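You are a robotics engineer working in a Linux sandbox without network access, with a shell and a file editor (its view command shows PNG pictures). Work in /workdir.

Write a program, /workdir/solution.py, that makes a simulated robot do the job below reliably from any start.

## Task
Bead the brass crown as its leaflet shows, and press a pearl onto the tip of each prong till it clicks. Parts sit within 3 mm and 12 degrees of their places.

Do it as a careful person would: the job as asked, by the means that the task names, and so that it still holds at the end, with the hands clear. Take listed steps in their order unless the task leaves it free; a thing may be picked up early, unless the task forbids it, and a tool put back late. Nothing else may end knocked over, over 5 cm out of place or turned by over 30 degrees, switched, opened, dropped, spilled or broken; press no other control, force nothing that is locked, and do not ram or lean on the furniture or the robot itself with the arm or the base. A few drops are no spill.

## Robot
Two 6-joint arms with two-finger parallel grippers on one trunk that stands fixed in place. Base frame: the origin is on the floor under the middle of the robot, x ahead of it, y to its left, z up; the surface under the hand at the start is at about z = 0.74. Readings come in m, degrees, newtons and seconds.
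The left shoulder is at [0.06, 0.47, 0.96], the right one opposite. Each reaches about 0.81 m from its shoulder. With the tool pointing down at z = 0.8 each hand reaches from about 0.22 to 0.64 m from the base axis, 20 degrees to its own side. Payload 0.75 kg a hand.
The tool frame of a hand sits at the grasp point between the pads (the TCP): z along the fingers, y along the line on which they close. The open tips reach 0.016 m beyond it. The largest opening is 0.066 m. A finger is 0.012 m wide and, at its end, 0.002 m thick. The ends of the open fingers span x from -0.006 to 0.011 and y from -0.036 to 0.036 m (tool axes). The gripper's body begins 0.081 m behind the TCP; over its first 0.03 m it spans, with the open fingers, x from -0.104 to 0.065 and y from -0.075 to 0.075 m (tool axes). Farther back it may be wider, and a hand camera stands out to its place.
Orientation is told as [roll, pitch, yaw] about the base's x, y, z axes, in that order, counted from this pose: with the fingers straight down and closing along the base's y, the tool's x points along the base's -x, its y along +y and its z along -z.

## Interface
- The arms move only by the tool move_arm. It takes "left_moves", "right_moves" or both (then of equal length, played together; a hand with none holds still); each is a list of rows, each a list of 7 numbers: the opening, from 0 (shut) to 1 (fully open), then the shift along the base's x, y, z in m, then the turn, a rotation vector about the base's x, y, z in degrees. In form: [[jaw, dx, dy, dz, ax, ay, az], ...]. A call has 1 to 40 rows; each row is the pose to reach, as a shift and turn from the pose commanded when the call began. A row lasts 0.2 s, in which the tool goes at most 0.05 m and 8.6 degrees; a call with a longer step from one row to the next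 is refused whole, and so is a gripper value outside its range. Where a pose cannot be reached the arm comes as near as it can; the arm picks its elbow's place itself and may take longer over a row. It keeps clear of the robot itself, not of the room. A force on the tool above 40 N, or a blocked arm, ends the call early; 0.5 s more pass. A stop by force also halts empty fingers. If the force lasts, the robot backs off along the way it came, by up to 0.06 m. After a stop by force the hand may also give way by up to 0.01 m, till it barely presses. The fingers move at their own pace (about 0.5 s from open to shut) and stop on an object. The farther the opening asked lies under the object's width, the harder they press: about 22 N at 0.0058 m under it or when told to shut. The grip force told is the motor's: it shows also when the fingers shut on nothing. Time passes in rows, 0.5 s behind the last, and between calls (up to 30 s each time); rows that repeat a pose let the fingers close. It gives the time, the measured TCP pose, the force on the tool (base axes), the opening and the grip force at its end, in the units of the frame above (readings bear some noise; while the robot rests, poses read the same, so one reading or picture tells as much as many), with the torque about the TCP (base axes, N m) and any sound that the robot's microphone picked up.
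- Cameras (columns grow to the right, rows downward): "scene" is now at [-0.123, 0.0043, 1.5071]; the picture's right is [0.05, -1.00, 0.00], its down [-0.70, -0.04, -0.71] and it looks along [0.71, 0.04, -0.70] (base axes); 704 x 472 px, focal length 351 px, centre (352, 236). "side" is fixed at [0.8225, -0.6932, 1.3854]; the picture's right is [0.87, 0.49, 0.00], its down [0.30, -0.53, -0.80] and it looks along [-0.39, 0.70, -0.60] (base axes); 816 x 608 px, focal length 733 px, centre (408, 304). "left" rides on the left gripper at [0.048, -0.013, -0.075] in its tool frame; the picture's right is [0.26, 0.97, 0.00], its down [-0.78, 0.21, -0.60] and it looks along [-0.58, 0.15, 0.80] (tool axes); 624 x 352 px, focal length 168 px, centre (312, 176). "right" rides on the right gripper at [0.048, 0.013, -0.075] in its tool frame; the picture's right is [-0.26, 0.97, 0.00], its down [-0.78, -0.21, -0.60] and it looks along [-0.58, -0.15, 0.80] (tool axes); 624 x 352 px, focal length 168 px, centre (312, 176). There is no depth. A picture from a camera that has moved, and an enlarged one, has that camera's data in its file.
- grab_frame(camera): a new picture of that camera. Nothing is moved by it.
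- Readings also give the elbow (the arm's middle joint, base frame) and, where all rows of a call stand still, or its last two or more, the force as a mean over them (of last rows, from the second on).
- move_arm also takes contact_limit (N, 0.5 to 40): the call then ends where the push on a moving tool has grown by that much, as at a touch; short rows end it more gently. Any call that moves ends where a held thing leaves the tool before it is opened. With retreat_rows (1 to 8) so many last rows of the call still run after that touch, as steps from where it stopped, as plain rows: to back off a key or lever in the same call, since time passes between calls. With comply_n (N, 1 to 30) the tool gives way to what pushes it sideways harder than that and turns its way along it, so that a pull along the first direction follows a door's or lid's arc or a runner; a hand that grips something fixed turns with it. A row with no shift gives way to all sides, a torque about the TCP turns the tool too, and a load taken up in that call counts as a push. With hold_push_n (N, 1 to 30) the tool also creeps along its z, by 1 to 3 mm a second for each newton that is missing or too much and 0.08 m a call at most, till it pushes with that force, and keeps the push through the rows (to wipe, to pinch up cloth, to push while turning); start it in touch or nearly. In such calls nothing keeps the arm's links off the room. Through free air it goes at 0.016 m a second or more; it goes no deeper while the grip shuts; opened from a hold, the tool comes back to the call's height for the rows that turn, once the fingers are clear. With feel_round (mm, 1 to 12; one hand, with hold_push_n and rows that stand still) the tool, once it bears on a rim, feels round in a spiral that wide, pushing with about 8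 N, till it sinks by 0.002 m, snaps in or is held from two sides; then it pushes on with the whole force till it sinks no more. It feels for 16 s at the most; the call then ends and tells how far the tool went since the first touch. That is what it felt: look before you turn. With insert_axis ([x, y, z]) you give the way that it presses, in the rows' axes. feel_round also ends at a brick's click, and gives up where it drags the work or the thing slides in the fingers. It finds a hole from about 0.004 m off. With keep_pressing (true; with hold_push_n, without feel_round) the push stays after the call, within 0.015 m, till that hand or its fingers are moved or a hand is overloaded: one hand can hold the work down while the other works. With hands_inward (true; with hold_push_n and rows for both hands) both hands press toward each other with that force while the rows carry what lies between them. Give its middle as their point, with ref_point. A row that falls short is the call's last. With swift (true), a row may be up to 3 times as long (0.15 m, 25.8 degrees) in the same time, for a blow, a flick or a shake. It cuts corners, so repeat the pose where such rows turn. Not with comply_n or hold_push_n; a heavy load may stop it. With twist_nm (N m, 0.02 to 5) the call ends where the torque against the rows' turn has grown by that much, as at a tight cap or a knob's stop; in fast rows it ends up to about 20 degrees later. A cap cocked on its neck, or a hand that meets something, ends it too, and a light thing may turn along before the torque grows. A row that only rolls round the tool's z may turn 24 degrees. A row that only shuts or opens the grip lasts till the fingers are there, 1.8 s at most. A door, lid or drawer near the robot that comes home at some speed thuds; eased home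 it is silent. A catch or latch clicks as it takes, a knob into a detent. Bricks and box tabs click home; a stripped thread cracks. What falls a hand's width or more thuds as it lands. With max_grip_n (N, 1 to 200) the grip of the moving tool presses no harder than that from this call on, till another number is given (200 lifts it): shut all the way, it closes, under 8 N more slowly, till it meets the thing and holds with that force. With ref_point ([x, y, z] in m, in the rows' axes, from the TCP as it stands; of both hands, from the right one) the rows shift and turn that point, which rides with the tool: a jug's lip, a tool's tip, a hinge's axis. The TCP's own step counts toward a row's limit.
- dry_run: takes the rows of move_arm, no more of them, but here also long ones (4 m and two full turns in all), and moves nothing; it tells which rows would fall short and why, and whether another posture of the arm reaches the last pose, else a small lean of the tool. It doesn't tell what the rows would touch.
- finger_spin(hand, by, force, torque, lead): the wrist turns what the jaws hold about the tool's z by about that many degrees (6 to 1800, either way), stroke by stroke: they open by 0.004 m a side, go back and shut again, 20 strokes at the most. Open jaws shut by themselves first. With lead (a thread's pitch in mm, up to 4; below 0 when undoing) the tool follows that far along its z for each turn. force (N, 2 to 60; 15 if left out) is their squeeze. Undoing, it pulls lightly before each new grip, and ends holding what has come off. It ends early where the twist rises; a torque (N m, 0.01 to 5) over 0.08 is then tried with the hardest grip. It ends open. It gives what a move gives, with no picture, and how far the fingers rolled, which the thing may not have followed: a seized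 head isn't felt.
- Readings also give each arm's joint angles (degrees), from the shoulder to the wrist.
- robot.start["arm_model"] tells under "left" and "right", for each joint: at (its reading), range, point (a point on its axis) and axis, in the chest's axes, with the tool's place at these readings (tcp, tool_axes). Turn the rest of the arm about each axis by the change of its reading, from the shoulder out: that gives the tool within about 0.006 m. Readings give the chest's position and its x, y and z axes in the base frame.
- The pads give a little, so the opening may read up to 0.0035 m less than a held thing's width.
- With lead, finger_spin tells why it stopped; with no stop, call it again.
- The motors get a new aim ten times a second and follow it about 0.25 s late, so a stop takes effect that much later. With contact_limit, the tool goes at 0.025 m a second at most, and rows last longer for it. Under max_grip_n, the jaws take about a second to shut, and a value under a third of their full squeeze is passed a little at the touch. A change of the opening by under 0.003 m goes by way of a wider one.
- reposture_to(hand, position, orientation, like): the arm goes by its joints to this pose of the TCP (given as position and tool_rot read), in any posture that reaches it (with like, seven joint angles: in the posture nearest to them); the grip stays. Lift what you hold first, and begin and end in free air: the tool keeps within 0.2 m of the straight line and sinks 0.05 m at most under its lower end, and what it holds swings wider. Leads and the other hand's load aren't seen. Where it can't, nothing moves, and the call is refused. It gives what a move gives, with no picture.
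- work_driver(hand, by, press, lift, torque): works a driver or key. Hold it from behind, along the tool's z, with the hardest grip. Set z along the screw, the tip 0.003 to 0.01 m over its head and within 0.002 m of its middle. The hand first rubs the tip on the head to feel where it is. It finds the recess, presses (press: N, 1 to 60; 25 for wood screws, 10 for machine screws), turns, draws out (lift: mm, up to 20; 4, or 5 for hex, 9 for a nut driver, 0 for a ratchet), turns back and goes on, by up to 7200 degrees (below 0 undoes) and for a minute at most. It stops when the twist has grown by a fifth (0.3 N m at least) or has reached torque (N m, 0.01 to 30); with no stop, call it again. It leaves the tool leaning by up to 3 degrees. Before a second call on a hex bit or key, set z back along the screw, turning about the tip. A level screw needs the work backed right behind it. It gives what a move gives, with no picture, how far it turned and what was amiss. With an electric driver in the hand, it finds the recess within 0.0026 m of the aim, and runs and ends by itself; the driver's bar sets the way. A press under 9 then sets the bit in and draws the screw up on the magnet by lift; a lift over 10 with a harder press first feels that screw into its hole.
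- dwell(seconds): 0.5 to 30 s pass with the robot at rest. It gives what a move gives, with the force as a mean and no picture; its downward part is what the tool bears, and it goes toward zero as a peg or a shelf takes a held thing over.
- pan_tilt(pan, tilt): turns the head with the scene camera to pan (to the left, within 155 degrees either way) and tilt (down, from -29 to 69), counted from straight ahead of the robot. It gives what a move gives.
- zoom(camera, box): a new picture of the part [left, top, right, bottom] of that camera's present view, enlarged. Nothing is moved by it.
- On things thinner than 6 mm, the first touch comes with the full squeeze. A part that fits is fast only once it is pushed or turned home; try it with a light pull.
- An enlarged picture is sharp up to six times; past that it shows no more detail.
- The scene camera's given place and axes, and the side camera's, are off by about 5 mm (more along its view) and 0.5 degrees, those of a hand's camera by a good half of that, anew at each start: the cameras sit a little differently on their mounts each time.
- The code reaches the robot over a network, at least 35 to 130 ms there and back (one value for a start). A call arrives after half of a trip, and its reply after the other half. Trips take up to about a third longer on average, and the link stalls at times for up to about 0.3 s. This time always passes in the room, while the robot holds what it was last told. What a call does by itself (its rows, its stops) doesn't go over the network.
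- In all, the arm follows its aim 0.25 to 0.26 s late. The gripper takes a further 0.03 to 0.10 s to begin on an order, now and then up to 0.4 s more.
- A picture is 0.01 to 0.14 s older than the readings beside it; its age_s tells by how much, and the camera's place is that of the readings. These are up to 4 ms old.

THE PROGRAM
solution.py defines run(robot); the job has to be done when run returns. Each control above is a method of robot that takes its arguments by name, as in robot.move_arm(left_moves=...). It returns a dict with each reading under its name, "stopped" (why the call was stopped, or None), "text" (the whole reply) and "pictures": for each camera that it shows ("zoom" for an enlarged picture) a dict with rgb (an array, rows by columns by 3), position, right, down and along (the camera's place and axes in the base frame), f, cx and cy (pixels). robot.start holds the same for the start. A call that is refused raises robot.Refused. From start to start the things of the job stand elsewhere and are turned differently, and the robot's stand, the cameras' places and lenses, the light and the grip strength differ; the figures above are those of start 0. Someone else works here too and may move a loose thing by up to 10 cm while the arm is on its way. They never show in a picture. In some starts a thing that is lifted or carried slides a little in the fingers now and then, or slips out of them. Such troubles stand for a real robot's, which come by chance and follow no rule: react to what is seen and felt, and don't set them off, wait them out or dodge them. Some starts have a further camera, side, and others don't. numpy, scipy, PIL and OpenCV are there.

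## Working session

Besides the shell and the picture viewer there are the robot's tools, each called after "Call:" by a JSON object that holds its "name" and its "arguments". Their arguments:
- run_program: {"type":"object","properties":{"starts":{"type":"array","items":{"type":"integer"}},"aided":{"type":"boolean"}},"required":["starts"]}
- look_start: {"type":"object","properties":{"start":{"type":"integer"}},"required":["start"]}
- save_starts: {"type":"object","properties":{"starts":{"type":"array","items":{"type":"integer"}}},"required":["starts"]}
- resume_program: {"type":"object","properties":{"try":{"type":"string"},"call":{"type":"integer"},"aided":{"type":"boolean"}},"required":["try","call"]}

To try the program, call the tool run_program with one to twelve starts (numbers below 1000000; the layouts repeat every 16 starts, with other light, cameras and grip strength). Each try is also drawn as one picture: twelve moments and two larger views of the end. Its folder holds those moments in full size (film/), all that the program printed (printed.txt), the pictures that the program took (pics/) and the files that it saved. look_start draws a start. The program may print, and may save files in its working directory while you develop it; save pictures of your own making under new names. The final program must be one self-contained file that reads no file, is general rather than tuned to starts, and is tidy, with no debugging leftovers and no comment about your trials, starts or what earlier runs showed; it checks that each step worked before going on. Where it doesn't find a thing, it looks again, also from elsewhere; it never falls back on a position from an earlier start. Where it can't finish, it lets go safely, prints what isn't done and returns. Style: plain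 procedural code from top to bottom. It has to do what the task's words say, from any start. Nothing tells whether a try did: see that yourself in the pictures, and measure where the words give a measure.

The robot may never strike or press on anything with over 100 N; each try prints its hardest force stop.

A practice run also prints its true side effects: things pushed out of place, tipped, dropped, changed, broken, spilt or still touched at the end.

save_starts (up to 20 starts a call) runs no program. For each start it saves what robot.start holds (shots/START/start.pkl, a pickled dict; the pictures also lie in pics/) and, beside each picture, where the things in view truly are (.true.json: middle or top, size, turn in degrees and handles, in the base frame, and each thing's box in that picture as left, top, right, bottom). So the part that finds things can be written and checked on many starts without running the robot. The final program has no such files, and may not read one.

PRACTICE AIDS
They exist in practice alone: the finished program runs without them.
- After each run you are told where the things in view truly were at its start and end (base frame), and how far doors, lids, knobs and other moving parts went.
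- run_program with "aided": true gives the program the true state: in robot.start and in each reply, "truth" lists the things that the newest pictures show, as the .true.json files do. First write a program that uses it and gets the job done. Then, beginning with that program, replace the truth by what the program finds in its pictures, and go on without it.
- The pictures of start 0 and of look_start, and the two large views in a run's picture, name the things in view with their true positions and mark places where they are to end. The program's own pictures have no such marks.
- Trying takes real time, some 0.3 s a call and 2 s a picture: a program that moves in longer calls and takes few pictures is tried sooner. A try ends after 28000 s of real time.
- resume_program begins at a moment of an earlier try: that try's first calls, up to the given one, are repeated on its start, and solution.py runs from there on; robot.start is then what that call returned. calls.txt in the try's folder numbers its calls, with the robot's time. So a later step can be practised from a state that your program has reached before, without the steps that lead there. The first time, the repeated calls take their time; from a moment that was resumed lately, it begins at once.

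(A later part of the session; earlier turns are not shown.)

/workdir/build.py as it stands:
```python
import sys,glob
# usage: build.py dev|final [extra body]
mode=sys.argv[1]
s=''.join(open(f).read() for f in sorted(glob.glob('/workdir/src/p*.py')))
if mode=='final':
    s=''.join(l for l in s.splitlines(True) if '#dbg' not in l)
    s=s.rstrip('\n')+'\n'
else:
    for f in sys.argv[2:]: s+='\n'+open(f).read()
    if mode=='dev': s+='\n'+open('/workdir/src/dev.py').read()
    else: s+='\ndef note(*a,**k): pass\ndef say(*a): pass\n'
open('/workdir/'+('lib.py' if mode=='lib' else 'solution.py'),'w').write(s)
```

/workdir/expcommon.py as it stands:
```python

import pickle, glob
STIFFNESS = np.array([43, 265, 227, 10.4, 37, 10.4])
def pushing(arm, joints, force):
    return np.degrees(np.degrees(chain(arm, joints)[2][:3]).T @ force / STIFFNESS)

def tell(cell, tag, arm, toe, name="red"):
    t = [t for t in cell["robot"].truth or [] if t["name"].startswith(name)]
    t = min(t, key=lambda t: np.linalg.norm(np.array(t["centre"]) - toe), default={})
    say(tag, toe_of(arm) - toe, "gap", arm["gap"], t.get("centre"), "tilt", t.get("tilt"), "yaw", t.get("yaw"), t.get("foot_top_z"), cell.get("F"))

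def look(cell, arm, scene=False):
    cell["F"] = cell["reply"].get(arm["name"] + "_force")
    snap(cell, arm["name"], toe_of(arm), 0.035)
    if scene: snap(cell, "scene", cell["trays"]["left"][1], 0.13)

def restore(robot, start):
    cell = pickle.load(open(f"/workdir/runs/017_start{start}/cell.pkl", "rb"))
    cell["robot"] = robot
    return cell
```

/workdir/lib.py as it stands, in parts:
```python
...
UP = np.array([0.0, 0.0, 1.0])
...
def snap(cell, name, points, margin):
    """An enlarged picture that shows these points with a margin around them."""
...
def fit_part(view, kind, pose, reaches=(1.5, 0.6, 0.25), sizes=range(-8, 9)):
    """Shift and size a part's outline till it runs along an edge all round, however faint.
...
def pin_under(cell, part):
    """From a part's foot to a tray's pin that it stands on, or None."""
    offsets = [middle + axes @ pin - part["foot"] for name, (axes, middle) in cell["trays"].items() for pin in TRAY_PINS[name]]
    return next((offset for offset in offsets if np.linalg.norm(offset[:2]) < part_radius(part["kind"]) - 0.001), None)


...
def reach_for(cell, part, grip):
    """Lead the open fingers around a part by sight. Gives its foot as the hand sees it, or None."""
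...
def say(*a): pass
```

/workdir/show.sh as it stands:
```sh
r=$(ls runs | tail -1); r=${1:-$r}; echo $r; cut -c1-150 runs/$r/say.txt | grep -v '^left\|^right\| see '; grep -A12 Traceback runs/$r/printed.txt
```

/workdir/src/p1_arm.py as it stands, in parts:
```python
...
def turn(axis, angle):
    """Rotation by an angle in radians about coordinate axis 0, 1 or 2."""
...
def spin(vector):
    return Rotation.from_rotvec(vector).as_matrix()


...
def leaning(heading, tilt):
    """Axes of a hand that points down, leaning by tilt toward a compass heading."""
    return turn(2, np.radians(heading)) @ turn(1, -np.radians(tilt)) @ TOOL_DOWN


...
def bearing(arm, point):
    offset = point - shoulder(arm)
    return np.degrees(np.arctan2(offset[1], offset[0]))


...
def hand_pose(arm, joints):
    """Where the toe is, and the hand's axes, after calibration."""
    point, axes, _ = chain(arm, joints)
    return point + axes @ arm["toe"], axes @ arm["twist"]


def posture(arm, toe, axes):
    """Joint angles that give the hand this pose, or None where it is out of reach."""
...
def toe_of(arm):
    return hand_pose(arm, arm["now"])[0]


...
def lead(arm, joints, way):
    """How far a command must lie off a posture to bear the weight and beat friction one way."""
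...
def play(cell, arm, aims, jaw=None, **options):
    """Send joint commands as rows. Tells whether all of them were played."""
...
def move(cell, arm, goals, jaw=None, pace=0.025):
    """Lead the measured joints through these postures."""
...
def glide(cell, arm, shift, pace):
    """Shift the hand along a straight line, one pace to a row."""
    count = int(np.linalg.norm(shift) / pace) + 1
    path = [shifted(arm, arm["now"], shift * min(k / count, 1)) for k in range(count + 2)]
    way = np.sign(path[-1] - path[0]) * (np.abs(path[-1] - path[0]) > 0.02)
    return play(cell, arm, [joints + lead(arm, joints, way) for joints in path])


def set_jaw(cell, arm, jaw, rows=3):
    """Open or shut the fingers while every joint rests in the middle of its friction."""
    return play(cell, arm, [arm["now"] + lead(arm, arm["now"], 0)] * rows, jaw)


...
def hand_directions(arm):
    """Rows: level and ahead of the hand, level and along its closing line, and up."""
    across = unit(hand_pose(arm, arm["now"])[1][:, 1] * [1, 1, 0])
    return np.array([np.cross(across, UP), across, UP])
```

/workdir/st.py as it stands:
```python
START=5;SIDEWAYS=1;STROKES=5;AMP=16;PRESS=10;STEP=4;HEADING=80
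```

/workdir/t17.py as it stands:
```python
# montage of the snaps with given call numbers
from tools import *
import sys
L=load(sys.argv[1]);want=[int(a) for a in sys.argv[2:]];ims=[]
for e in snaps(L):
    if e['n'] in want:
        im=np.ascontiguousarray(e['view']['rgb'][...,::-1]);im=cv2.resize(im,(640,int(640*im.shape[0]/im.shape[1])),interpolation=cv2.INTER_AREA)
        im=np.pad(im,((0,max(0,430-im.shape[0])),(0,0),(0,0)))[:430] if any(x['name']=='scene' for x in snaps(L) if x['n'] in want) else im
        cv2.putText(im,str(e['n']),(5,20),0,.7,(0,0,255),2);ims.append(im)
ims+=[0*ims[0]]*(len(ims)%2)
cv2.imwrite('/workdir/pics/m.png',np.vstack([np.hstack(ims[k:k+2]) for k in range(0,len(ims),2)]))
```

Call:
{"name": "resume_program", "arguments": {"try": "017_start5", "call": 18, "aided": true}}

```text
start 5: the program ran to its end; ended at 104 s after 43 calls; force stops 0; side effects: crown red is still touched; picture: runs/025_start5/film.png
truly, at the start (base frame, m): blue crown bead middle [0.432, 0.099, 0.747], turned 105.0 degrees; green crown bead middle [0.449, -0.008, 0.747], turned 128.0 degrees; red crown bead middle [0.339, 0.136, 0.749], turned -117.0 degrees; green crown bead middle [0.547, 0.389, 0.747], turned 155.0 degrees; red crown bead middle [0.526, 0.256, 0.756], turned 54.0 degrees; yellow crown bead middle [0.446, -0.067, 0.745], turned -53.0 degrees; red crown bead middle [0.599, 0.338, 0.749], turned 74.0 degrees; green crown bead middle [0.439, 0.146, 0.747], turned -96.0 degrees; blue crown bead middle [0.477, 0.357, 0.747], turned -35.0 degrees; pearl middle [0.451, -0.427, 0.747], turned -97.0 degrees; pearl middle [0.525, -0.439, 0.747], turned 62.0 degrees; pearl middle [0.565, -0.431, 0.747], turned 44.0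 degrees; pearl middle [0.408, -0.133, 0.747], turned 129.0 degrees; pearl middle [0.349, -0.256, 0.747], turned 147.0 degrees; pearl middle [0.44, -0.186, 0.747], turned -72.0 degrees; pearl middle [0.659, -0.171, 0.747], turned -122.0 degrees
truly, at the end (base frame, m): blue crown bead middle [0.432, 0.099, 0.747], turned 105.0 degrees; green crown bead middle [0.449, -0.008, 0.747], turned 128.0 degrees; red crown bead middle [0.339, 0.136, 0.749], turned -117.0 degrees; green crown bead middle [0.547, 0.389, 0.747], turned 155.0 degrees; red crown bead middle [0.525, 0.257, 0.77], turned 55.0 degrees; yellow crown bead middle [0.446, -0.067, 0.745], turned -53.0 degrees; red crown bead middle [0.599, 0.338, 0.749], turned 74.0 degrees; green crown bead middle [0.439, 0.146, 0.747], turned -96.0 degrees; blue crown bead middle [0.477, 0.357, 0.747], turned -35.0 degrees; pearl middle [0.451, -0.427, 0.747], turned -97.0 degrees; pearl middle [0.525, -0.439, 0.747], turned 62.0 degrees; pearl middle [0.565, -0.431, 0.747], turned 44.0 degrees; pearl middle [0.408, -0.133, 0.747], turned 129.0 degrees; pearl middle [0.349, -0.256, 0.747], turned 147.0 degrees; pearl middle [0.44, -0.186, 0.747], turned -72.0 degrees; pearl middle [0.659, -0.171, 0.747], turned -122.0 degrees
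wall 178 cpu 4
```

```bash
cd /workdir && sh show.sh
```

```text
025_start5
   0 pin [1.9 4.0 -6.0] red [525.2 269.6 746.0] 4 56.6922 -23.3078
  10 before grip [-0.7 0.0 1.0]
  12 grip [-0.3 0.3 0.0] gap 0.0172 [0.527, 0.256, 0.756] tilt 0 yaw 53.0000 [0.747, 0.766] [-3.5, 2.0, 0.0]
  12 None
  14 back [-1.0 1.5 -2.3] gap 0.0180 [0.524, 0.257, 0.756] tilt 3 yaw 54.0000 [0.746, 0.766] [12.7, -5.9, 3.2]
  17 forth [-0.4 -1.1 0.3] gap 0.0183 [0.527, 0.256, 0.756] tilt 5 yaw 61.0000 [0.746, 0.767] [-12.2, 7.7, 17.7]
  19 back [-2.2 0.9 -1.1] gap 0.0175 [0.524, 0.257, 0.759] tilt 9 yaw 55.0000 [0.748, 0.77] [9.8, -5.7, 7.7]
  22 forth [-0.5 -1.4 0.4] gap 0.0179 [0.529, 0.256, 0.757] tilt 10 yaw 61.0000 [0.746, 0.769] [-9.6, 7.6, 17.1]
  24 back [-2.1 0.1 -1.2] gap 0.0173 [0.525, 0.258, 0.76] tilt 14 yaw 54.0000 [0.747, 0.772] [10.9, -4.6, 7.4]
  27 forth [-1.1 -2.6 0.5] gap 0.0175 [0.529, 0.257, 0.758] tilt 18 yaw 62.0000 [0.746, 0.771] [-12.1, 6.3, 15.8]
  29 back [-4.1 -0.3 -2.5] gap 0.0171 [0.524, 0.26, 0.76] tilt 22 yaw 51.0000 [0.746, 0.774] [10.3, -6.1, 4.6]
  32 forth [-3.5 -5.0 0.5] gap 0.0171 [0.528, 0.254, 0.761] tilt 16 yaw 55.0000 [0.749, 0.773] [-12.1, 6.2, 16.8]
  34 back [-5.3 -2.1 -2.7] gap 0.0171 [0.522, 0.258, 0.761] tilt 15 yaw 54.0000 [0.749, 0.773] [7.5, -3.7, 6.3]
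  37 forth [-3.4 -5.3 0.1] gap 0.0171 [0.528, 0.254, 0.761] tilt 16 yaw 55.0000 [0.749, 0.773] [-11.3, 6.0, 17.5]
  40 middle [-2.8 -3.0 -2.5] gap 0.0171 [0.527, 0.257, 0.76] tilt 3 yaw 54.0000 [0.75, 0.77] [14.0, -8.3, -4.6]
  43 lift [-5.5 -3.0 8.0] gap 0.0171 [0.525, 0.257, 0.77] tilt 4 yaw 55.0000 [0.76, 0.78] [1.1, -0.3, -8.6]
```

```bash
cd /workdir && cat > expF.py <<'EOF'
def run(robot):
    global grip_offset
    cell = restore(robot, START)
    part = next(p for p in cell["parts"] if p["kind"] in ("red", "green", "blue") and pin_under(cell, p) is not None)
    pin = pin_under(cell, part)
    arm = cell["arms"]["left"]
    def grip_offset(kind, heading, tilt): return 0.0097 * UP + leaning(heading, tilt) @ np.array([0.0055, 0, 0.0055])
    b = bearing(arm, part["foot"]); heading = b + HEADING
    for tilt in range(4, 40, 2):
        grip = dict(arm=arm, heading=heading, tilt=tilt, foot=part["foot"], jaw=0.5, joints=posture(arm, part["foot"] + grip_offset(0, heading, tilt), leaning(heading, tilt)))
        if all(posture(arm, part["foot"] + [0.015, -0.005, 0], spin(np.radians(a) * turn(2, np.radians(heading))[:, 0]) @ leaning(heading, tilt)) is not None for a in (-AMP, AMP)): break
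    say("pin", pin, part["kind"], part["foot"], grip["tilt"], grip["heading"], b)
    foot = reach_for(cell, part, grip)
    set_jaw(cell, arm, 0, rows=4, )
    play(cell, arm, [arm["aim"]] * 2, max_grip_n=GRIP)
    toe, axes = hand_pose(arm, arm["now"])
    centre = foot + 0.0097 * UP
    held = axes.T @ (centre - toe) * [1, 0, 1]
    ahead, across, _ = hand_directions(arm)
    shift = np.zeros(3)
    def at(angle):
        roll = spin(np.radians(angle) * ahead)
        return posture(arm, centre + shift + roll @ (toe - centre), roll @ axes)
    def rock(a, b, press):
        path = [at(x) for x in list(np.linspace(a, b, int(abs(b - a) / STEP) + 1)) + [b]]
        way = np.sign(path[-1] - path[0]) * (np.abs(path[-1] - path[0]) > 0.1)
        return [p + lead(arm, p, way) + pushing(arm, p, -press * UP) for p in path]
    def track(held):
        cell["F"] = cell["reply"].get(arm["name"] + "_force")
        t, a = hand_pose(arm, arm["now"])
        view = snap(cell, arm["name"], t, 0.03)
        (_, f), share = fit_part(view, "red", (np.eye(3), t + a @ held - 0.0097 * UP), (3, 1, 0.3), sizes=(0,))
        return a.T @ (f + 0.0097 * UP - t), share
    first, share = track(held)
    now = first
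    tell(cell, "grip", arm, toe); say(held, first, share)
    for stroke in range(STROKES):
        play(cell, arm, rock(0, -AMP, PRESS) + rock(-AMP, AMP, PRESS) + rock(AMP, 0, PRESS))
        now, share = track(now)
        tell(cell, "cycle", arm, toe); say("   drift", now - first, share)
        shift = shift + ahead * (ahead @ axes @ (now - first))
        if arm["gap"] < 0.01: return
    set_jaw(cell, arm, 0, rows=2)
    snap(cell, "left", toe_of(arm), 0.09)
    tell(cell, "middle", arm, toe)
    glide(cell, arm, 0.016 * UP, 0.004)
    snap(cell, "left", toe_of(arm), 0.09)
    tell(cell, "lift", arm, toe)
EOF
echo "START=0;STROKES=8;AMP=18;PRESS=6;STEP=4;HEADING=0;GRIP=200" > st.py; python3 build.py dev expcommon.py st.py expF.py
```

```text
(no output)
```

Call:
{"name": "resume_program", "arguments": {"try": "017_start0", "call": 18, "aided": true}}

```text
start 0: the program ran to its end; ended at 58 s after 13 calls; force stops 0; side effects: crown red is still touched; picture: runs/026_start0/film.png
truly, at the start (base frame, m): blue crown bead middle [0.414, 0.231, 0.747], turned -51.0 degrees; green crown bead middle [0.465, 0.237, 0.747], turned 153.0 degrees; red crown bead middle [0.388, 0.153, 0.749], turned 123.0 degrees; green crown bead middle [0.602, 0.353, 0.747], turned 108.0 degrees; red crown bead middle [0.435, -0.115, 0.749], turned -16.0 degrees; yellow crown bead middle [0.458, 0.307, 0.745], turned -120.0 degrees; red crown bead middle [0.579, 0.165, 0.756], turned 46.0 degrees; green crown bead middle [0.661, 0.337, 0.747], turned 171.0 degrees; blue crown bead middle [0.457, 0.076, 0.747], turned 129.0 degrees; pearl middle [0.61, -0.303, 0.753], turned -147.0 degrees; pearl middle [0.528, -0.3, 0.753], turned 169.0 degrees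; pearl middle [0.426, -0.294, 0.747], turned 79.0 degrees; pearl middle [0.654, -0.236, 0.753], turned -150.0 degrees; pearl middle [0.438, -0.249, 0.747], turned -5.0 degrees; pearl middle [0.427, -0.159, 0.747], turned 171.0 degrees; pearl middle [0.416, -0.381, 0.747], turned 136.0 degrees
truly, at the end (base frame, m): blue crown bead middle [0.414, 0.231, 0.747], turned -51.0 degrees; green crown bead middle [0.465, 0.237, 0.747], turned 153.0 degrees; red crown bead middle [0.388, 0.153, 0.749], turned 123.0 degrees; green crown bead middle [0.602, 0.353, 0.747], turned 108.0 degrees; red crown bead middle [0.435, -0.115, 0.749], turned -16.0 degrees; yellow crown bead middle [0.458, 0.307, 0.745], turned -120.0 degrees; red crown bead middle [0.576, 0.165, 0.756], turned 54.0 degrees; green crown bead middle [0.661, 0.337, 0.747], turned 171.0 degrees; blue crown bead middle [0.457, 0.076, 0.747], turned 129.0 degrees; pearl middle [0.61, -0.303, 0.753], turned -147.0 degrees; pearl middle [0.528, -0.3, 0.753], turned 169.0 degrees; pearl middle [0.426, -0.294, 0.747], turned 79.0 degrees; pearl middle [0.654, -0.236, 0.753], turned -150.0 degrees; pearl middle [0.438, -0.249, 0.747], turned -5.0 degrees; pearl middle [0.427, -0.159, 0.747], turned 171.0 degrees; pearl middle [0.416, -0.381, 0.747], turned 136.0 degrees
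Traceback (most recent call last):
  File "solution.py", line 1505, in run
    try: _run(_W(robot))
         ~~~~^^^^^^^^^^^
  File "solution.py", line 1463, in run
    tell(cell, "grip", arm, toe); say(held, first, share)
                                  ~~~^^^^^^^^^^^^^^^^^^^^
  File "solution.py", line 1488, in say
    if a[0] in ('SETBACK', 'NOT SEEN', 'NO CLICK', 'NO SIGHT'): print(s)
       ^^^^^^^^^^^^^^^^^^^^^^^^^^^^^^^^^^^^^^^^^^^^^^^^^^^^^^^
ValueError: The truth value of an array with more than one element is ambiguous. Use a.any() or a.all()

wall 39 cpu 2
```

```bash
cd /workdir && sh show.sh
```

```text
026_start0
   0 pin [-1.6 -4.5 -6.0] red [577.5 159.8 746.0] 12 -30.9438 -30.9438
  10 before grip [0.1 0.3 -0.3]
  13 grip [0.0 0.0 0.0] gap 0.0184 [0.576, 0.166, 0.755] tilt 2 yaw 54.0000 [0.746, 0.765] [9.6, -5.4, -0.5]
  13 [-7.2 0.0 -7.4] [-6.2 0.1 -6.6] 0.4691
Traceback (most recent call last):
  File "solution.py", line 1505, in run
    try: _run(_W(robot))
         ~~~~^^^^^^^^^^^
  File "solution.py", line 1463, in run
    tell(cell, "grip", arm, toe); say(held, first, share)
                                  ~~~^^^^^^^^^^^^^^^^^^^^
  File "solution.py", line 1488, in say
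    if a[0] in ('SETBACK', 'NOT SEEN', 'NO CLICK', 'NO SIGHT'): print(s)
       ^^^^^^^^^^^^^^^^^^^^^^^^^^^^^^^^^^^^^^^^^^^^^^^^^^^^^^^
ValueError: The truth value of an array with more than one element is ambiguous. Use a.any() or a.all()

wall 39 cpu 2
```

```bash
cd /workdir && sed -i 's/say(held, first, share)/say("held", held, first, share)/' expF.py; python3 build.py dev expcommon.py st.py expF.py
```

```text
(no output)
```

Call:
{"name": "resume_program", "arguments": {"try": "017_start0", "call": 18, "aided": true}}

```text
start 0: the program ran to its end; ended at 65 s after 15 calls; force stops 0; side effects: none; picture: runs/027_start0/film.png
truly, at the start (base frame, m): blue crown bead middle [0.414, 0.231, 0.747], turned -51.0 degrees; green crown bead middle [0.465, 0.237, 0.747], turned 153.0 degrees; red crown bead middle [0.388, 0.153, 0.749], turned 123.0 degrees; green crown bead middle [0.602, 0.353, 0.747], turned 108.0 degrees; red crown bead middle [0.435, -0.115, 0.749], turned -16.0 degrees; yellow crown bead middle [0.458, 0.307, 0.745], turned -120.0 degrees; red crown bead middle [0.579, 0.165, 0.756], turned 46.0 degrees; green crown bead middle [0.661, 0.337, 0.747], turned 171.0 degrees; blue crown bead middle [0.457, 0.076, 0.747], turned 129.0 degrees; pearl middle [0.61, -0.303, 0.753], turned -147.0 degrees; pearl middle [0.528, -0.3, 0.753], turned 169.0 degrees; pearl middle [0.426, -0.294, 0.747], turned 79.0 degrees; pearl middle [0.654, -0.236, 0.753], turned -150.0 degrees; pearl middle [0.438, -0.249, 0.747], turned -5.0 degrees; pearl middle [0.427, -0.159, 0.747], turned 171.0 degrees; pearl middle [0.416, -0.381, 0.747], turned 136.0 degrees
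truly, at the end (base frame, m): blue crown bead middle [0.414, 0.231, 0.747], turned -51.0 degrees; green crown bead middle [0.465, 0.237, 0.747], turned 153.0 degrees; red crown bead middle [0.388, 0.153, 0.749], turned 123.0 degrees; green crown bead middle [0.602, 0.353, 0.747], turned 108.0 degrees; red crown bead middle [0.435, -0.115, 0.749], turned -16.0 degrees; yellow crown bead middle [0.458, 0.307, 0.745], turned -120.0 degrees; red crown bead middle [0.557, 0.174, 0.756], turned 48.0 degrees; green crown bead middle [0.661, 0.337, 0.747], turned 171.0 degrees; blue crown bead middle [0.457, 0.076, 0.747], turned 129.0 degrees; pearl middle [0.61, -0.303, 0.753], turned -147.0 degrees; pearl middle [0.528, -0.3, 0.753], turned 169.0 degrees; pearl middle [0.426, -0.294, 0.747], turned 79.0 degrees; pearl middle [0.654, -0.236, 0.753], turned -150.0 degrees; pearl middle [0.438, -0.249, 0.747], turned -5.0 degrees; pearl middle [0.427, -0.159, 0.747], turned 171.0 degrees; pearl middle [0.416, -0.381, 0.747], turned 136.0 degrees
wall 76 cpu 2
```

```bash
cd /workdir && sh show.sh
```

```text
027_start0
   0 pin [-1.6 -4.5 -6.0] red [577.5 159.8 746.0] 12 -30.9438 -30.9438
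   7 before grip [-0.3 -0.2 -0.6]
  10 grip [0.0 0.0 0.0] gap 0.0183 [0.579, 0.166, 0.755] tilt 0 yaw 41.0000 [0.746, 0.765] [5.3, -3.6, 0.7]
  10 held [-4.6 -0.0 -5.1] [-4.4 0.0 -5.0] 0.5119
  12 cycle [-3.3 1.9 -1.9] gap 0.0175 [0.573, 0.169, 0.756] tilt 2 yaw 41.0000 [0.746, 0.766] [-4.5, 1.5, 0.5]
  12    drift [0.6 0.3 0.4] 0.3169
  13 stopped: stopped in row 18 (left hand): the held thing left the tool; the commanded pose is now the measured one time: 63.6
  15 cycle [-7.0 -1.2 -2.1] gap 0.0000 [0.557, 0.174, 0.756] tilt 5 yaw 49.0000 [0.745, 0.766] [2.9, -1.7, -0.6]
  15    drift [-0.7 0.1 -0.5] 0.0544
```

```bash
cd /workdir && python3 - <<'EOF'
s=open('expF.py').read()
s=s.replace('np.array([0.0055, 0, 0.0055])','np.array([0.0062, 0, 0.0065])')
s=s.replace('''    b = bearing(arm, part["foot"]); heading = b + HEADING
''','''    b = bearing(arm, part["foot"]); heading = b + HEADING
    twist = (b - np.degrees(np.arctan2(pin[1], pin[0])) + 90) % 180 - 90
    if TWIST:
        h = b - twist / 2
        tilt = next(t for t in range(4, 40, 2) if posture(arm, part["foot"] + [0.02, -0.005, 0], leaning(h, t)) is not None)
        grip = dict(arm=arm, heading=h, tilt=tilt, foot=part["foot"], jaw=0.5, joints=posture(arm, part["foot"] + grip_offset(0, h, tilt), leaning(h, tilt)))
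        foot = reach_for(cell, part, grip)
        set_jaw(cell, arm, 0, rows=4)
        toe, axes = hand_pose(arm, arm["now"])
        tell(cell, "grip", arm, toe)
        pivot = foot + pin
        move(cell, arm, [posture(arm, pivot + turn(2, np.radians(a)) @ (toe - pivot), turn(2, np.radians(a)) @ axes) for a in np.linspace(0, twist, 5)[1:]])
        set_jaw(cell, arm, 0.5, rows=4)
        snap(cell, "left", toe_of(arm), 0.09)
        tell(cell, "twisted %d" % twist, arm, toe)
        part["foot"] = part["foot"] + (pin - turn(2, np.radians(twist)) @ pin)
        arm["errors"].append((part["foot"], foot + (pin - turn(2, np.radians(twist)) @ pin) - part["foot"]))
''')
open('expF.py','w').write(s)
EOF
echo "START=0;STROKES=6;AMP=15;PRESS=1;STEP=4;HEADING=0;GRIP=200;TWIST=1" > st.py; python3 build.py dev expcommon.py st.py expF.py
```

```text
(no output)
```

Call:
{"name": "resume_program", "arguments": {"try": "017_start0", "call": 18, "aided": true}}

```text
start 0: the program ran to its end; ended at 101 s after 33 calls; force stops 0; side effects: none; picture: runs/028_start0/film.png
truly, at the start (base frame, m): blue crown bead middle [0.414, 0.231, 0.747], turned -51.0 degrees; green crown bead middle [0.465, 0.237, 0.747], turned 153.0 degrees; red crown bead middle [0.388, 0.153, 0.749], turned 123.0 degrees; green crown bead middle [0.602, 0.353, 0.747], turned 108.0 degrees; red crown bead middle [0.435, -0.115, 0.749], turned -16.0 degrees; yellow crown bead middle [0.458, 0.307, 0.745], turned -120.0 degrees; red crown bead middle [0.579, 0.165, 0.756], turned 46.0 degrees; green crown bead middle [0.661, 0.337, 0.747], turned 171.0 degrees; blue crown bead middle [0.457, 0.076, 0.747], turned 129.0 degrees; pearl middle [0.61, -0.303, 0.753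], turned -147.0 degrees; pearl middle [0.528, -0.3, 0.753], turned 169.0 degrees; pearl middle [0.426, -0.294, 0.747], turned 79.0 degrees; pearl middle [0.654, -0.236, 0.753], turned -150.0 degrees; pearl middle [0.438, -0.249, 0.747], turned -5.0 degrees; pearl middle [0.427, -0.159, 0.747], turned 171.0 degrees; pearl middle [0.416, -0.381, 0.747], turned 136.0 degrees
truly, at the end (base frame, m): blue crown bead middle [0.414, 0.231, 0.747], turned -51.0 degrees; green crown bead middle [0.413, 0.205, 0.747], turned 89.0 degrees; red crown bead middle [0.388, 0.153, 0.749], turned 123.0 degrees; green crown bead middle [0.602, 0.353, 0.747], turned 108.0 degrees; red crown bead middle [0.435, -0.115, 0.749], turned -16.0 degrees; yellow crown bead middle [0.458, 0.307, 0.745], turned -120.0 degrees; red crown bead middle [0.537, 0.176, 0.756], turned 117.0 degrees; green crown bead middle [0.661, 0.337, 0.747], turned 171.0 degrees; blue crown bead middle [0.457, 0.076, 0.747], turned 129.0 degrees; pearl middle [0.61, -0.303, 0.753], turned -147.0 degrees; pearl middle [0.528, -0.3, 0.753], turned 169.0 degrees; pearl middle [0.426, -0.294, 0.747], turned 79.0 degrees; pearl middle [0.654, -0.236, 0.753], turned -150.0 degrees; pearl middle [0.438, -0.249, 0.747], turned -5.0 degrees; pearl middle [0.427, -0.159, 0.747], turned 171.0 degrees; pearl middle [0.416, -0.381, 0.747], turned 136.0 degrees
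wall 175 cpu 4
```

```bash
cd /workdir && sh show.sh
```

```text
028_start0
   8 before grip [-0.5 0.5 0.8]
   9 grip [0.0 0.0 0.0] gap 0.0177 [0.579, 0.164, 0.756] tilt 2 yaw 40.0000 [0.746, 0.766] None
  12 twisted 78 [-6.8 -6.8 2.7] gap 0.0326 [0.564, 0.16, 0.756] tilt 5 yaw 107.0000 [0.745, 0.766] None
  12 pin [-1.6 -4.5 -6.0] red [571.8 157.7 746.0] 10 -30.9438 -30.9438
  17 before grip [0.4 0.2 0.8]
  20 grip [0.0 0.0 0.0] gap 0.0177 [0.564, 0.16, 0.756] tilt 5 yaw 107.0000 [0.745, 0.766] [12.3, -7.4, 1.7]
  20 held [-6.4 0.0 -7.1] [-6.6 -0.1 -7.2] 0.5556
  22 cycle [-1.2 0.4 -0.5] gap 0.0177 [0.562, 0.161, 0.756] tilt 10 yaw 113.0000 [0.745, 0.768] [17.4, -10.5, -2.4]
  22    drift [0.2 0.2 0.1] 0.4064
  24 cycle [-1.6 -0.3 -0.5] gap 0.0176 [0.56, 0.161, 0.756] tilt 5 yaw 111.0000 [0.745, 0.767] [17.4, -11.1, -1.8]
  24    drift [1.6 0.2 1.1] 0.3895
  26 cycle [-3.1 0.7 -0.4] gap 0.0175 [0.557, 0.164, 0.756] tilt 3 yaw 112.0000 [0.746, 0.766] [15.4, -9.3, -3.2]
  26    drift [3.1 0.5 2.1] 0.3116
  28 cycle [-4.8 2.7 -0.1] gap 0.0176 [0.554, 0.166, 0.756] tilt 3 yaw 112.0000 [0.746, 0.766] [14.7, -9.8, -1.5]
  28    drift [4.0 0.5 2.8] 0.2886
  30 cycle [-7.6 4.1 -0.3] gap 0.0180 [0.549, 0.169, 0.756] tilt 3 yaw 114.0000 [0.746, 0.766] [13.4, -8.0, -4.7]
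  30    drift [5.2 0.6 3.6] 0.2574
  31 stopped: stopped in row 9 (left hand): the held thing left the tool; the commanded pose is now the measured one time: 99.9
  33 cycle [-10.2 7.9 1.8] gap 0.0002 [0.537, 0.176, 0.756] tilt 2 yaw 117.0000 [0.746, 0.765] [6.6, -2.7, -0.7]
  33    drift [5.7 -1.0 4.3] 0.0604
```

```bash
cd /workdir && cat > expG.py <<'EOF'
def run(robot):
    global grip_offset
    cell = restore(robot, START)
    part = next(p for p in cell["parts"] if p["kind"] in ("red", "green", "blue") and pin_under(cell, p) is not None)
    pin = pin_under(cell, part)
    arm = cell["arms"]["left"]
    def grip_offset(kind, heading, tilt): return 0.0097 * UP + leaning(heading, tilt) @ np.array([0.0065, 0, 0.008])
    b = bearing(arm, part["foot"]); heading = b + HEADING
    def rolled(a): return spin(np.radians(a) * turn(2, np.radians(heading))[:, 0])
    side = 1 if pin @ turn(2, np.radians(heading))[:, 1] > 0 else -1
    for tilt in range(4, 40, 2):
        grip = dict(arm=arm, heading=heading, tilt=tilt, foot=part["foot"], jaw=0.5, joints=posture(arm, part["foot"] + grip_offset(0, heading, tilt), leaning(heading, tilt)))
        if all(posture(arm, part["foot"] + [0.012, -0.005, 0], rolled(a) @ leaning(heading, tilt)) is not None for a in (0, side * AMP)): break
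    say("pin", pin, part["kind"], part["foot"], grip["tilt"], grip["heading"], b)
    foot = reach_for(cell, part, grip)
    q = arm["now"]
    play(cell, arm, [q + lead(arm, q, 0) + pushing(arm, q, -6 * UP)] * 3)
    set_jaw(cell, arm, 0, rows=4)
    toe, axes = hand_pose(arm, arm["now"])
    look(cell, arm); tell(cell, "grip", arm, toe)
    ahead, across, _ = hand_directions(arm)
    pivot = toe - side * across * 0.0105
    def at(angle): return posture(arm, pivot + rolled(side * angle) @ (toe - pivot), rolled(side * angle) @ axes)
    def rock(a, b, press):
        path = np.array([at(x) for x in list(np.linspace(a, b, int(abs(b - a) / STEP) + 1)) + [b]])
        way = np.sign(path[-1] - path[0]) * [1, 0, 0, 1, 1, 1]
        return [p + lead(arm, p, way) + pushing(arm, p, -press * UP) for p in path]
    q = arm["now"]
    play(cell, arm, [q + lead(arm, q, 0) + pushing(arm, q, -f * UP) for f in np.linspace(4, PRESS, 4)])
    look(cell, arm); tell(cell, "pressed", arm, toe)
    for stroke in range(STROKES):
        for a, b in ((0, AMP / 2), (AMP / 2, AMP), (AMP, 0)):
            play(cell, arm, rock(a, b, PRESS))
            look(cell, arm); tell(cell, "roll %d" % b, arm, toe)
            if arm["gap"] < 0.01: return
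    set_jaw(cell, arm, 0, rows=2)
    snap(cell, "left", toe_of(arm), 0.09)
    tell(cell, "middle", arm, toe)
    glide(cell, arm, 0.016 * UP, 0.004)
    snap(cell, "left", toe_of(arm), 0.09)
    tell(cell, "lift", arm, toe)
EOF
echo "START=0;STROKES=3;AMP=26;PRESS=20;STEP=3;HEADING=0" > st.py; python3 build.py dev expcommon.py st.py expG.py
```

```text
(no output)
```

Call:
{"name": "resume_program", "arguments": {"try": "017_start0", "call": 18, "aided": true}}

```text
start 0: the program ran to its end; ended at 84 s after 38 calls; force stops 0; side effects: none; picture: runs/029_start0/film.png
truly, at the start (base frame, m): blue crown bead middle [0.414, 0.231, 0.747], turned -51.0 degrees; green crown bead middle [0.465, 0.237, 0.747], turned 153.0 degrees; red crown bead middle [0.388, 0.153, 0.749], turned 123.0 degrees; green crown bead middle [0.602, 0.353, 0.747], turned 108.0 degrees; red crown bead middle [0.435, -0.115, 0.749], turned -16.0 degrees; yellow crown bead middle [0.458, 0.307, 0.745], turned -120.0 degrees; red crown bead middle [0.579, 0.165, 0.756], turned 46.0 degrees; green crown bead middle [0.661, 0.337, 0.747], turned 171.0 degrees; blue crown bead middle [0.457, 0.076, 0.747], turned 129.0 degrees; pearl middle [0.61, -0.303, 0.753], turned -147.0 degrees; pearl middle [0.528, -0.3, 0.753], turned 169.0 degrees; pearl middle [0.426, -0.294, 0.747], turned 79.0 degrees; pearl middle [0.654, -0.236, 0.753], turned -150.0 degrees; pearl middle [0.438, -0.249, 0.747], turned -5.0 degrees; pearl middle [0.427, -0.159, 0.747], turned 171.0 degrees; pearl middle [0.416, -0.381, 0.747], turned 136.0 degrees
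truly, at the end (base frame, m): blue crown bead middle [0.414, 0.231, 0.747], turned -51.0 degrees; green crown bead middle [0.465, 0.237, 0.747], turned 153.0 degrees; red crown bead middle [0.388, 0.153, 0.749], turned 123.0 degrees; green crown bead middle [0.602, 0.353, 0.747], turned 108.0 degrees; red crown bead middle [0.435, -0.115, 0.749], turned -16.0 degrees; yellow crown bead middle [0.458, 0.307, 0.745], turned -120.0 degrees; red crown bead middle [0.563, 0.177, 0.755], turned 55.0 degrees; green crown bead middle [0.661, 0.337, 0.747], turned 171.0 degrees; blue crown bead middle [0.457, 0.076, 0.747], turned 129.0 degrees; pearl middle [0.61, -0.303, 0.753], turned -147.0 degrees; pearl middle [0.528, -0.3, 0.753], turned 169.0 degrees; pearl middle [0.426, -0.294, 0.747], turned 79.0 degrees; pearl middle [0.654, -0.236, 0.753], turned -150.0 degrees; pearl middle [0.438, -0.249, 0.747], turned -5.0 degrees; pearl middle [0.427, -0.159, 0.747], turned 171.0 degrees; pearl middle [0.416, -0.381, 0.747], turned 136.0 degrees
wall 146 cpu 4
```

```bash
cd /workdir && sh show.sh
```

```text
029_start0
   0 pin [-1.6 -4.5 -6.0] red [577.5 159.8 746.0] 14 -30.9438 -30.9438
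  10 before grip [-0.4 0.2 -0.9]
  13 grip [0.0 0.0 0.0] gap 0.0179 [0.577, 0.165, 0.756] tilt 0 yaw 41.0000 [0.746, 0.765] [7.9, -4.1, -0.6]
  15 pressed [-2.0 0.9 -0.4] gap 0.0179 [0.573, 0.167, 0.755] tilt 1 yaw 40.0000 [0.746, 0.765] [11.4, -6.8, 15.1]
  17 roll 13 [-4.8 0.7 2.0] gap 0.0182 [0.572, 0.169, 0.756] tilt 2 yaw 40.0000 [0.746, 0.766] [-8.2, -0.6, 21.1]
  19 roll 26 [-5.3 0.2 4.7] gap 0.0183 [0.572, 0.17, 0.756] tilt 5 yaw 40.0000 [0.745, 0.766] [-17.9, 1.5, 29.0]
  21 roll 0 [-1.0 1.8 -0.5] gap 0.0178 [0.572, 0.169, 0.756] tilt 1 yaw 40.0000 [0.746, 0.765] [12.6, -6.6, 16.0]
  23 roll 13 [-3.8 1.0 1.9] gap 0.0180 [0.571, 0.17, 0.756] tilt 3 yaw 40.0000 [0.746, 0.766] [-8.9, 1.4, 19.8]
  25 roll 26 [-4.7 0.9 4.8] gap 0.0181 [0.571, 0.171, 0.756] tilt 5 yaw 40.0000 [0.745, 0.766] [-16.3, 0.1, 27.3]
  27 roll 0 [-1.0 2.6 -0.3] gap 0.0175 [0.571, 0.171, 0.756] tilt 1 yaw 40.0000 [0.746, 0.766] [11.8, -6.3, 16.5]
  29 roll 13 [-3.4 2.1 1.9] gap 0.0177 [0.571, 0.172, 0.756] tilt 4 yaw 40.0000 [0.745, 0.766] [-8.7, 1.2, 20.8]
  31 roll 26 [-4.5 1.8 4.7] gap 0.0183 [0.571, 0.173, 0.756] tilt 6 yaw 40.0000 [0.745, 0.767] [-15.3, 0.5, 26.7]
  33 roll 0 [-0.9 3.7 -0.3] gap 0.0173 [0.571, 0.172, 0.756] tilt 3 yaw 40.0000 [0.746, 0.766] [-7.2, 3.9, 18.2]
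  35 middle [0.1 2.5 1.7] gap 0.0130 [0.563, 0.177, 0.756] tilt 1 yaw 50.0000 [0.746, 0.765] [-7.2, 3.9, 18.2]
  36 stopped: stopped in row 1 (left hand): the held thing left the tool; the commanded pose is now the measured one time: 83.2
  38 lift [-0.3 2.7 0.2] gap 0.0002 [0.563, 0.177, 0.755] tilt 0 yaw 55.0000 [0.746, 0.765] [-7.2, 3.9, 18.2]
```

```bash
cd /workdir && ls runs | tail -3 && python3 t17.py 029_start0 13 15 19 21 31 33 && python3 - <<'EOF'
import cv2
im=cv2.imread('/workdir/pics/m.png');cv2.imwrite('/workdir/pics/m.png',cv2.resize(im,None,fx=.75,fy=.75,interpolation=cv2.INTER_AREA))
EOF
```

```text
027_start0
028_start0
029_start0
```

View /workdir/pics/m.png

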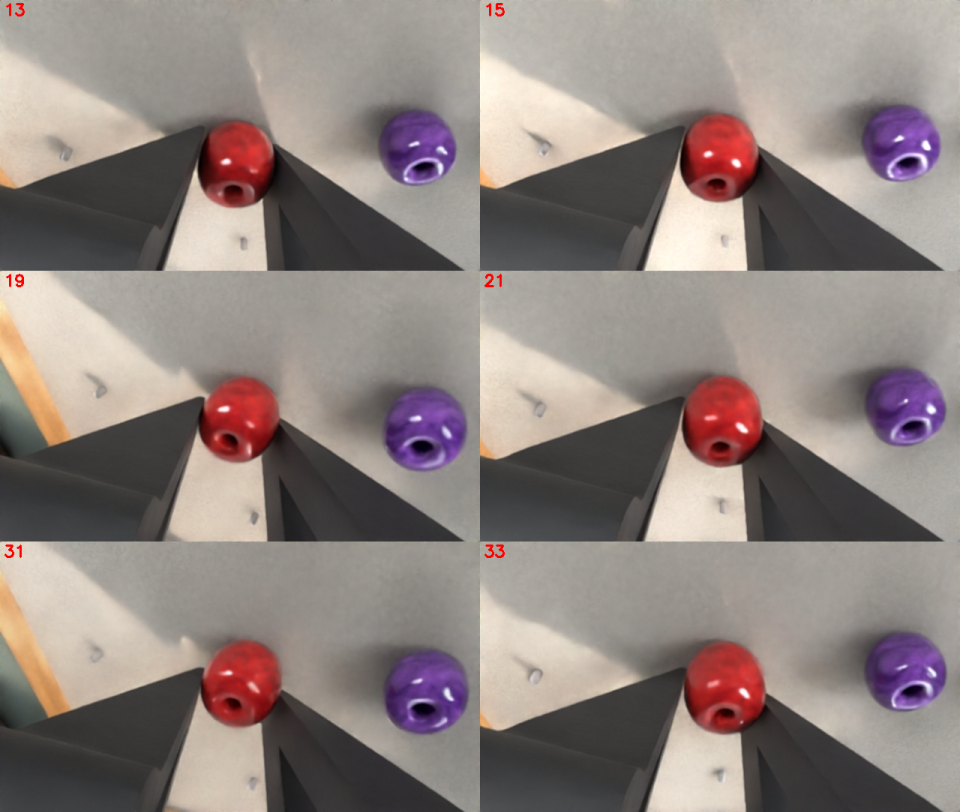

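```bash
cd /workdir; ls; wc -l src/*.py; cat build.py
```

```text
a.txt
an1.py
an10.py
an11.py
an12.py
an13.py
an14.py
an2.py
an3.py
an4.py
an5.py
an6.py
an7.py
an8.py
an9.py
b.txt
ba2.pkl
band.pkl
body.py
build.py
cells0.pkl
cells1.pkl
close.pkl
exp.py
expA.py
expB.py
expC.py
expD.py
expE.py
expF.py
expG.py
expcommon.py
kin.py
lib.py
mont.py
pics
plot.py
pnp.pkl
runs
shots
show.sh
slides.pkl
solution.py
src
src_v1
src_v2
st.py
start0
t1.py
t10.py
t11.py
t12.py
t13.py
t14.py
t14a.txt
t14b.txt
t15.py
t16.py
t17.py
t18.py
t19.py
t2.py
t20.py
t21.py
t22.py
t23.py
t24.py
t25.py
t26.py
t27.py
t28.py
t3.py
t4.py
t5.py
t6.py
t7.py
t8.py
t9.py
tiles.pkl
tiles2.pkl
tools.py
vis0.py
   31 src/dev.py
   79 src/p0_head.py
  252 src/p1_arm.py
  336 src/p2_vision.py
   81 src/p3_setup.py
  145 src/p4_survey.py
  190 src/p5_plan.py
  320 src/p6_job.py
 1434 total
import sys,glob
# usage: build.py dev|final [extra body]
mode=sys.argv[1]
s=''.join(open(f).read() for f in sorted(glob.glob('/workdir/src/p*.py')))
if mode=='final':
    s=''.join(l for l in s.splitlines(True) if '#dbg' not in l)
    s=s.rstrip('\n')+'\n'
else:
    for f in sys.argv[2:]: s+='\n'+open(f).read()
    if mode=='dev': s+='\n'+open('/workdir/src/dev.py').read()
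    else: s+='\ndef note(*a,**k): pass\ndef say(*a): pass\n'
open('/workdir/'+('lib.py' if mode=='lib' else 'solution.py'),'w').write(s)
```

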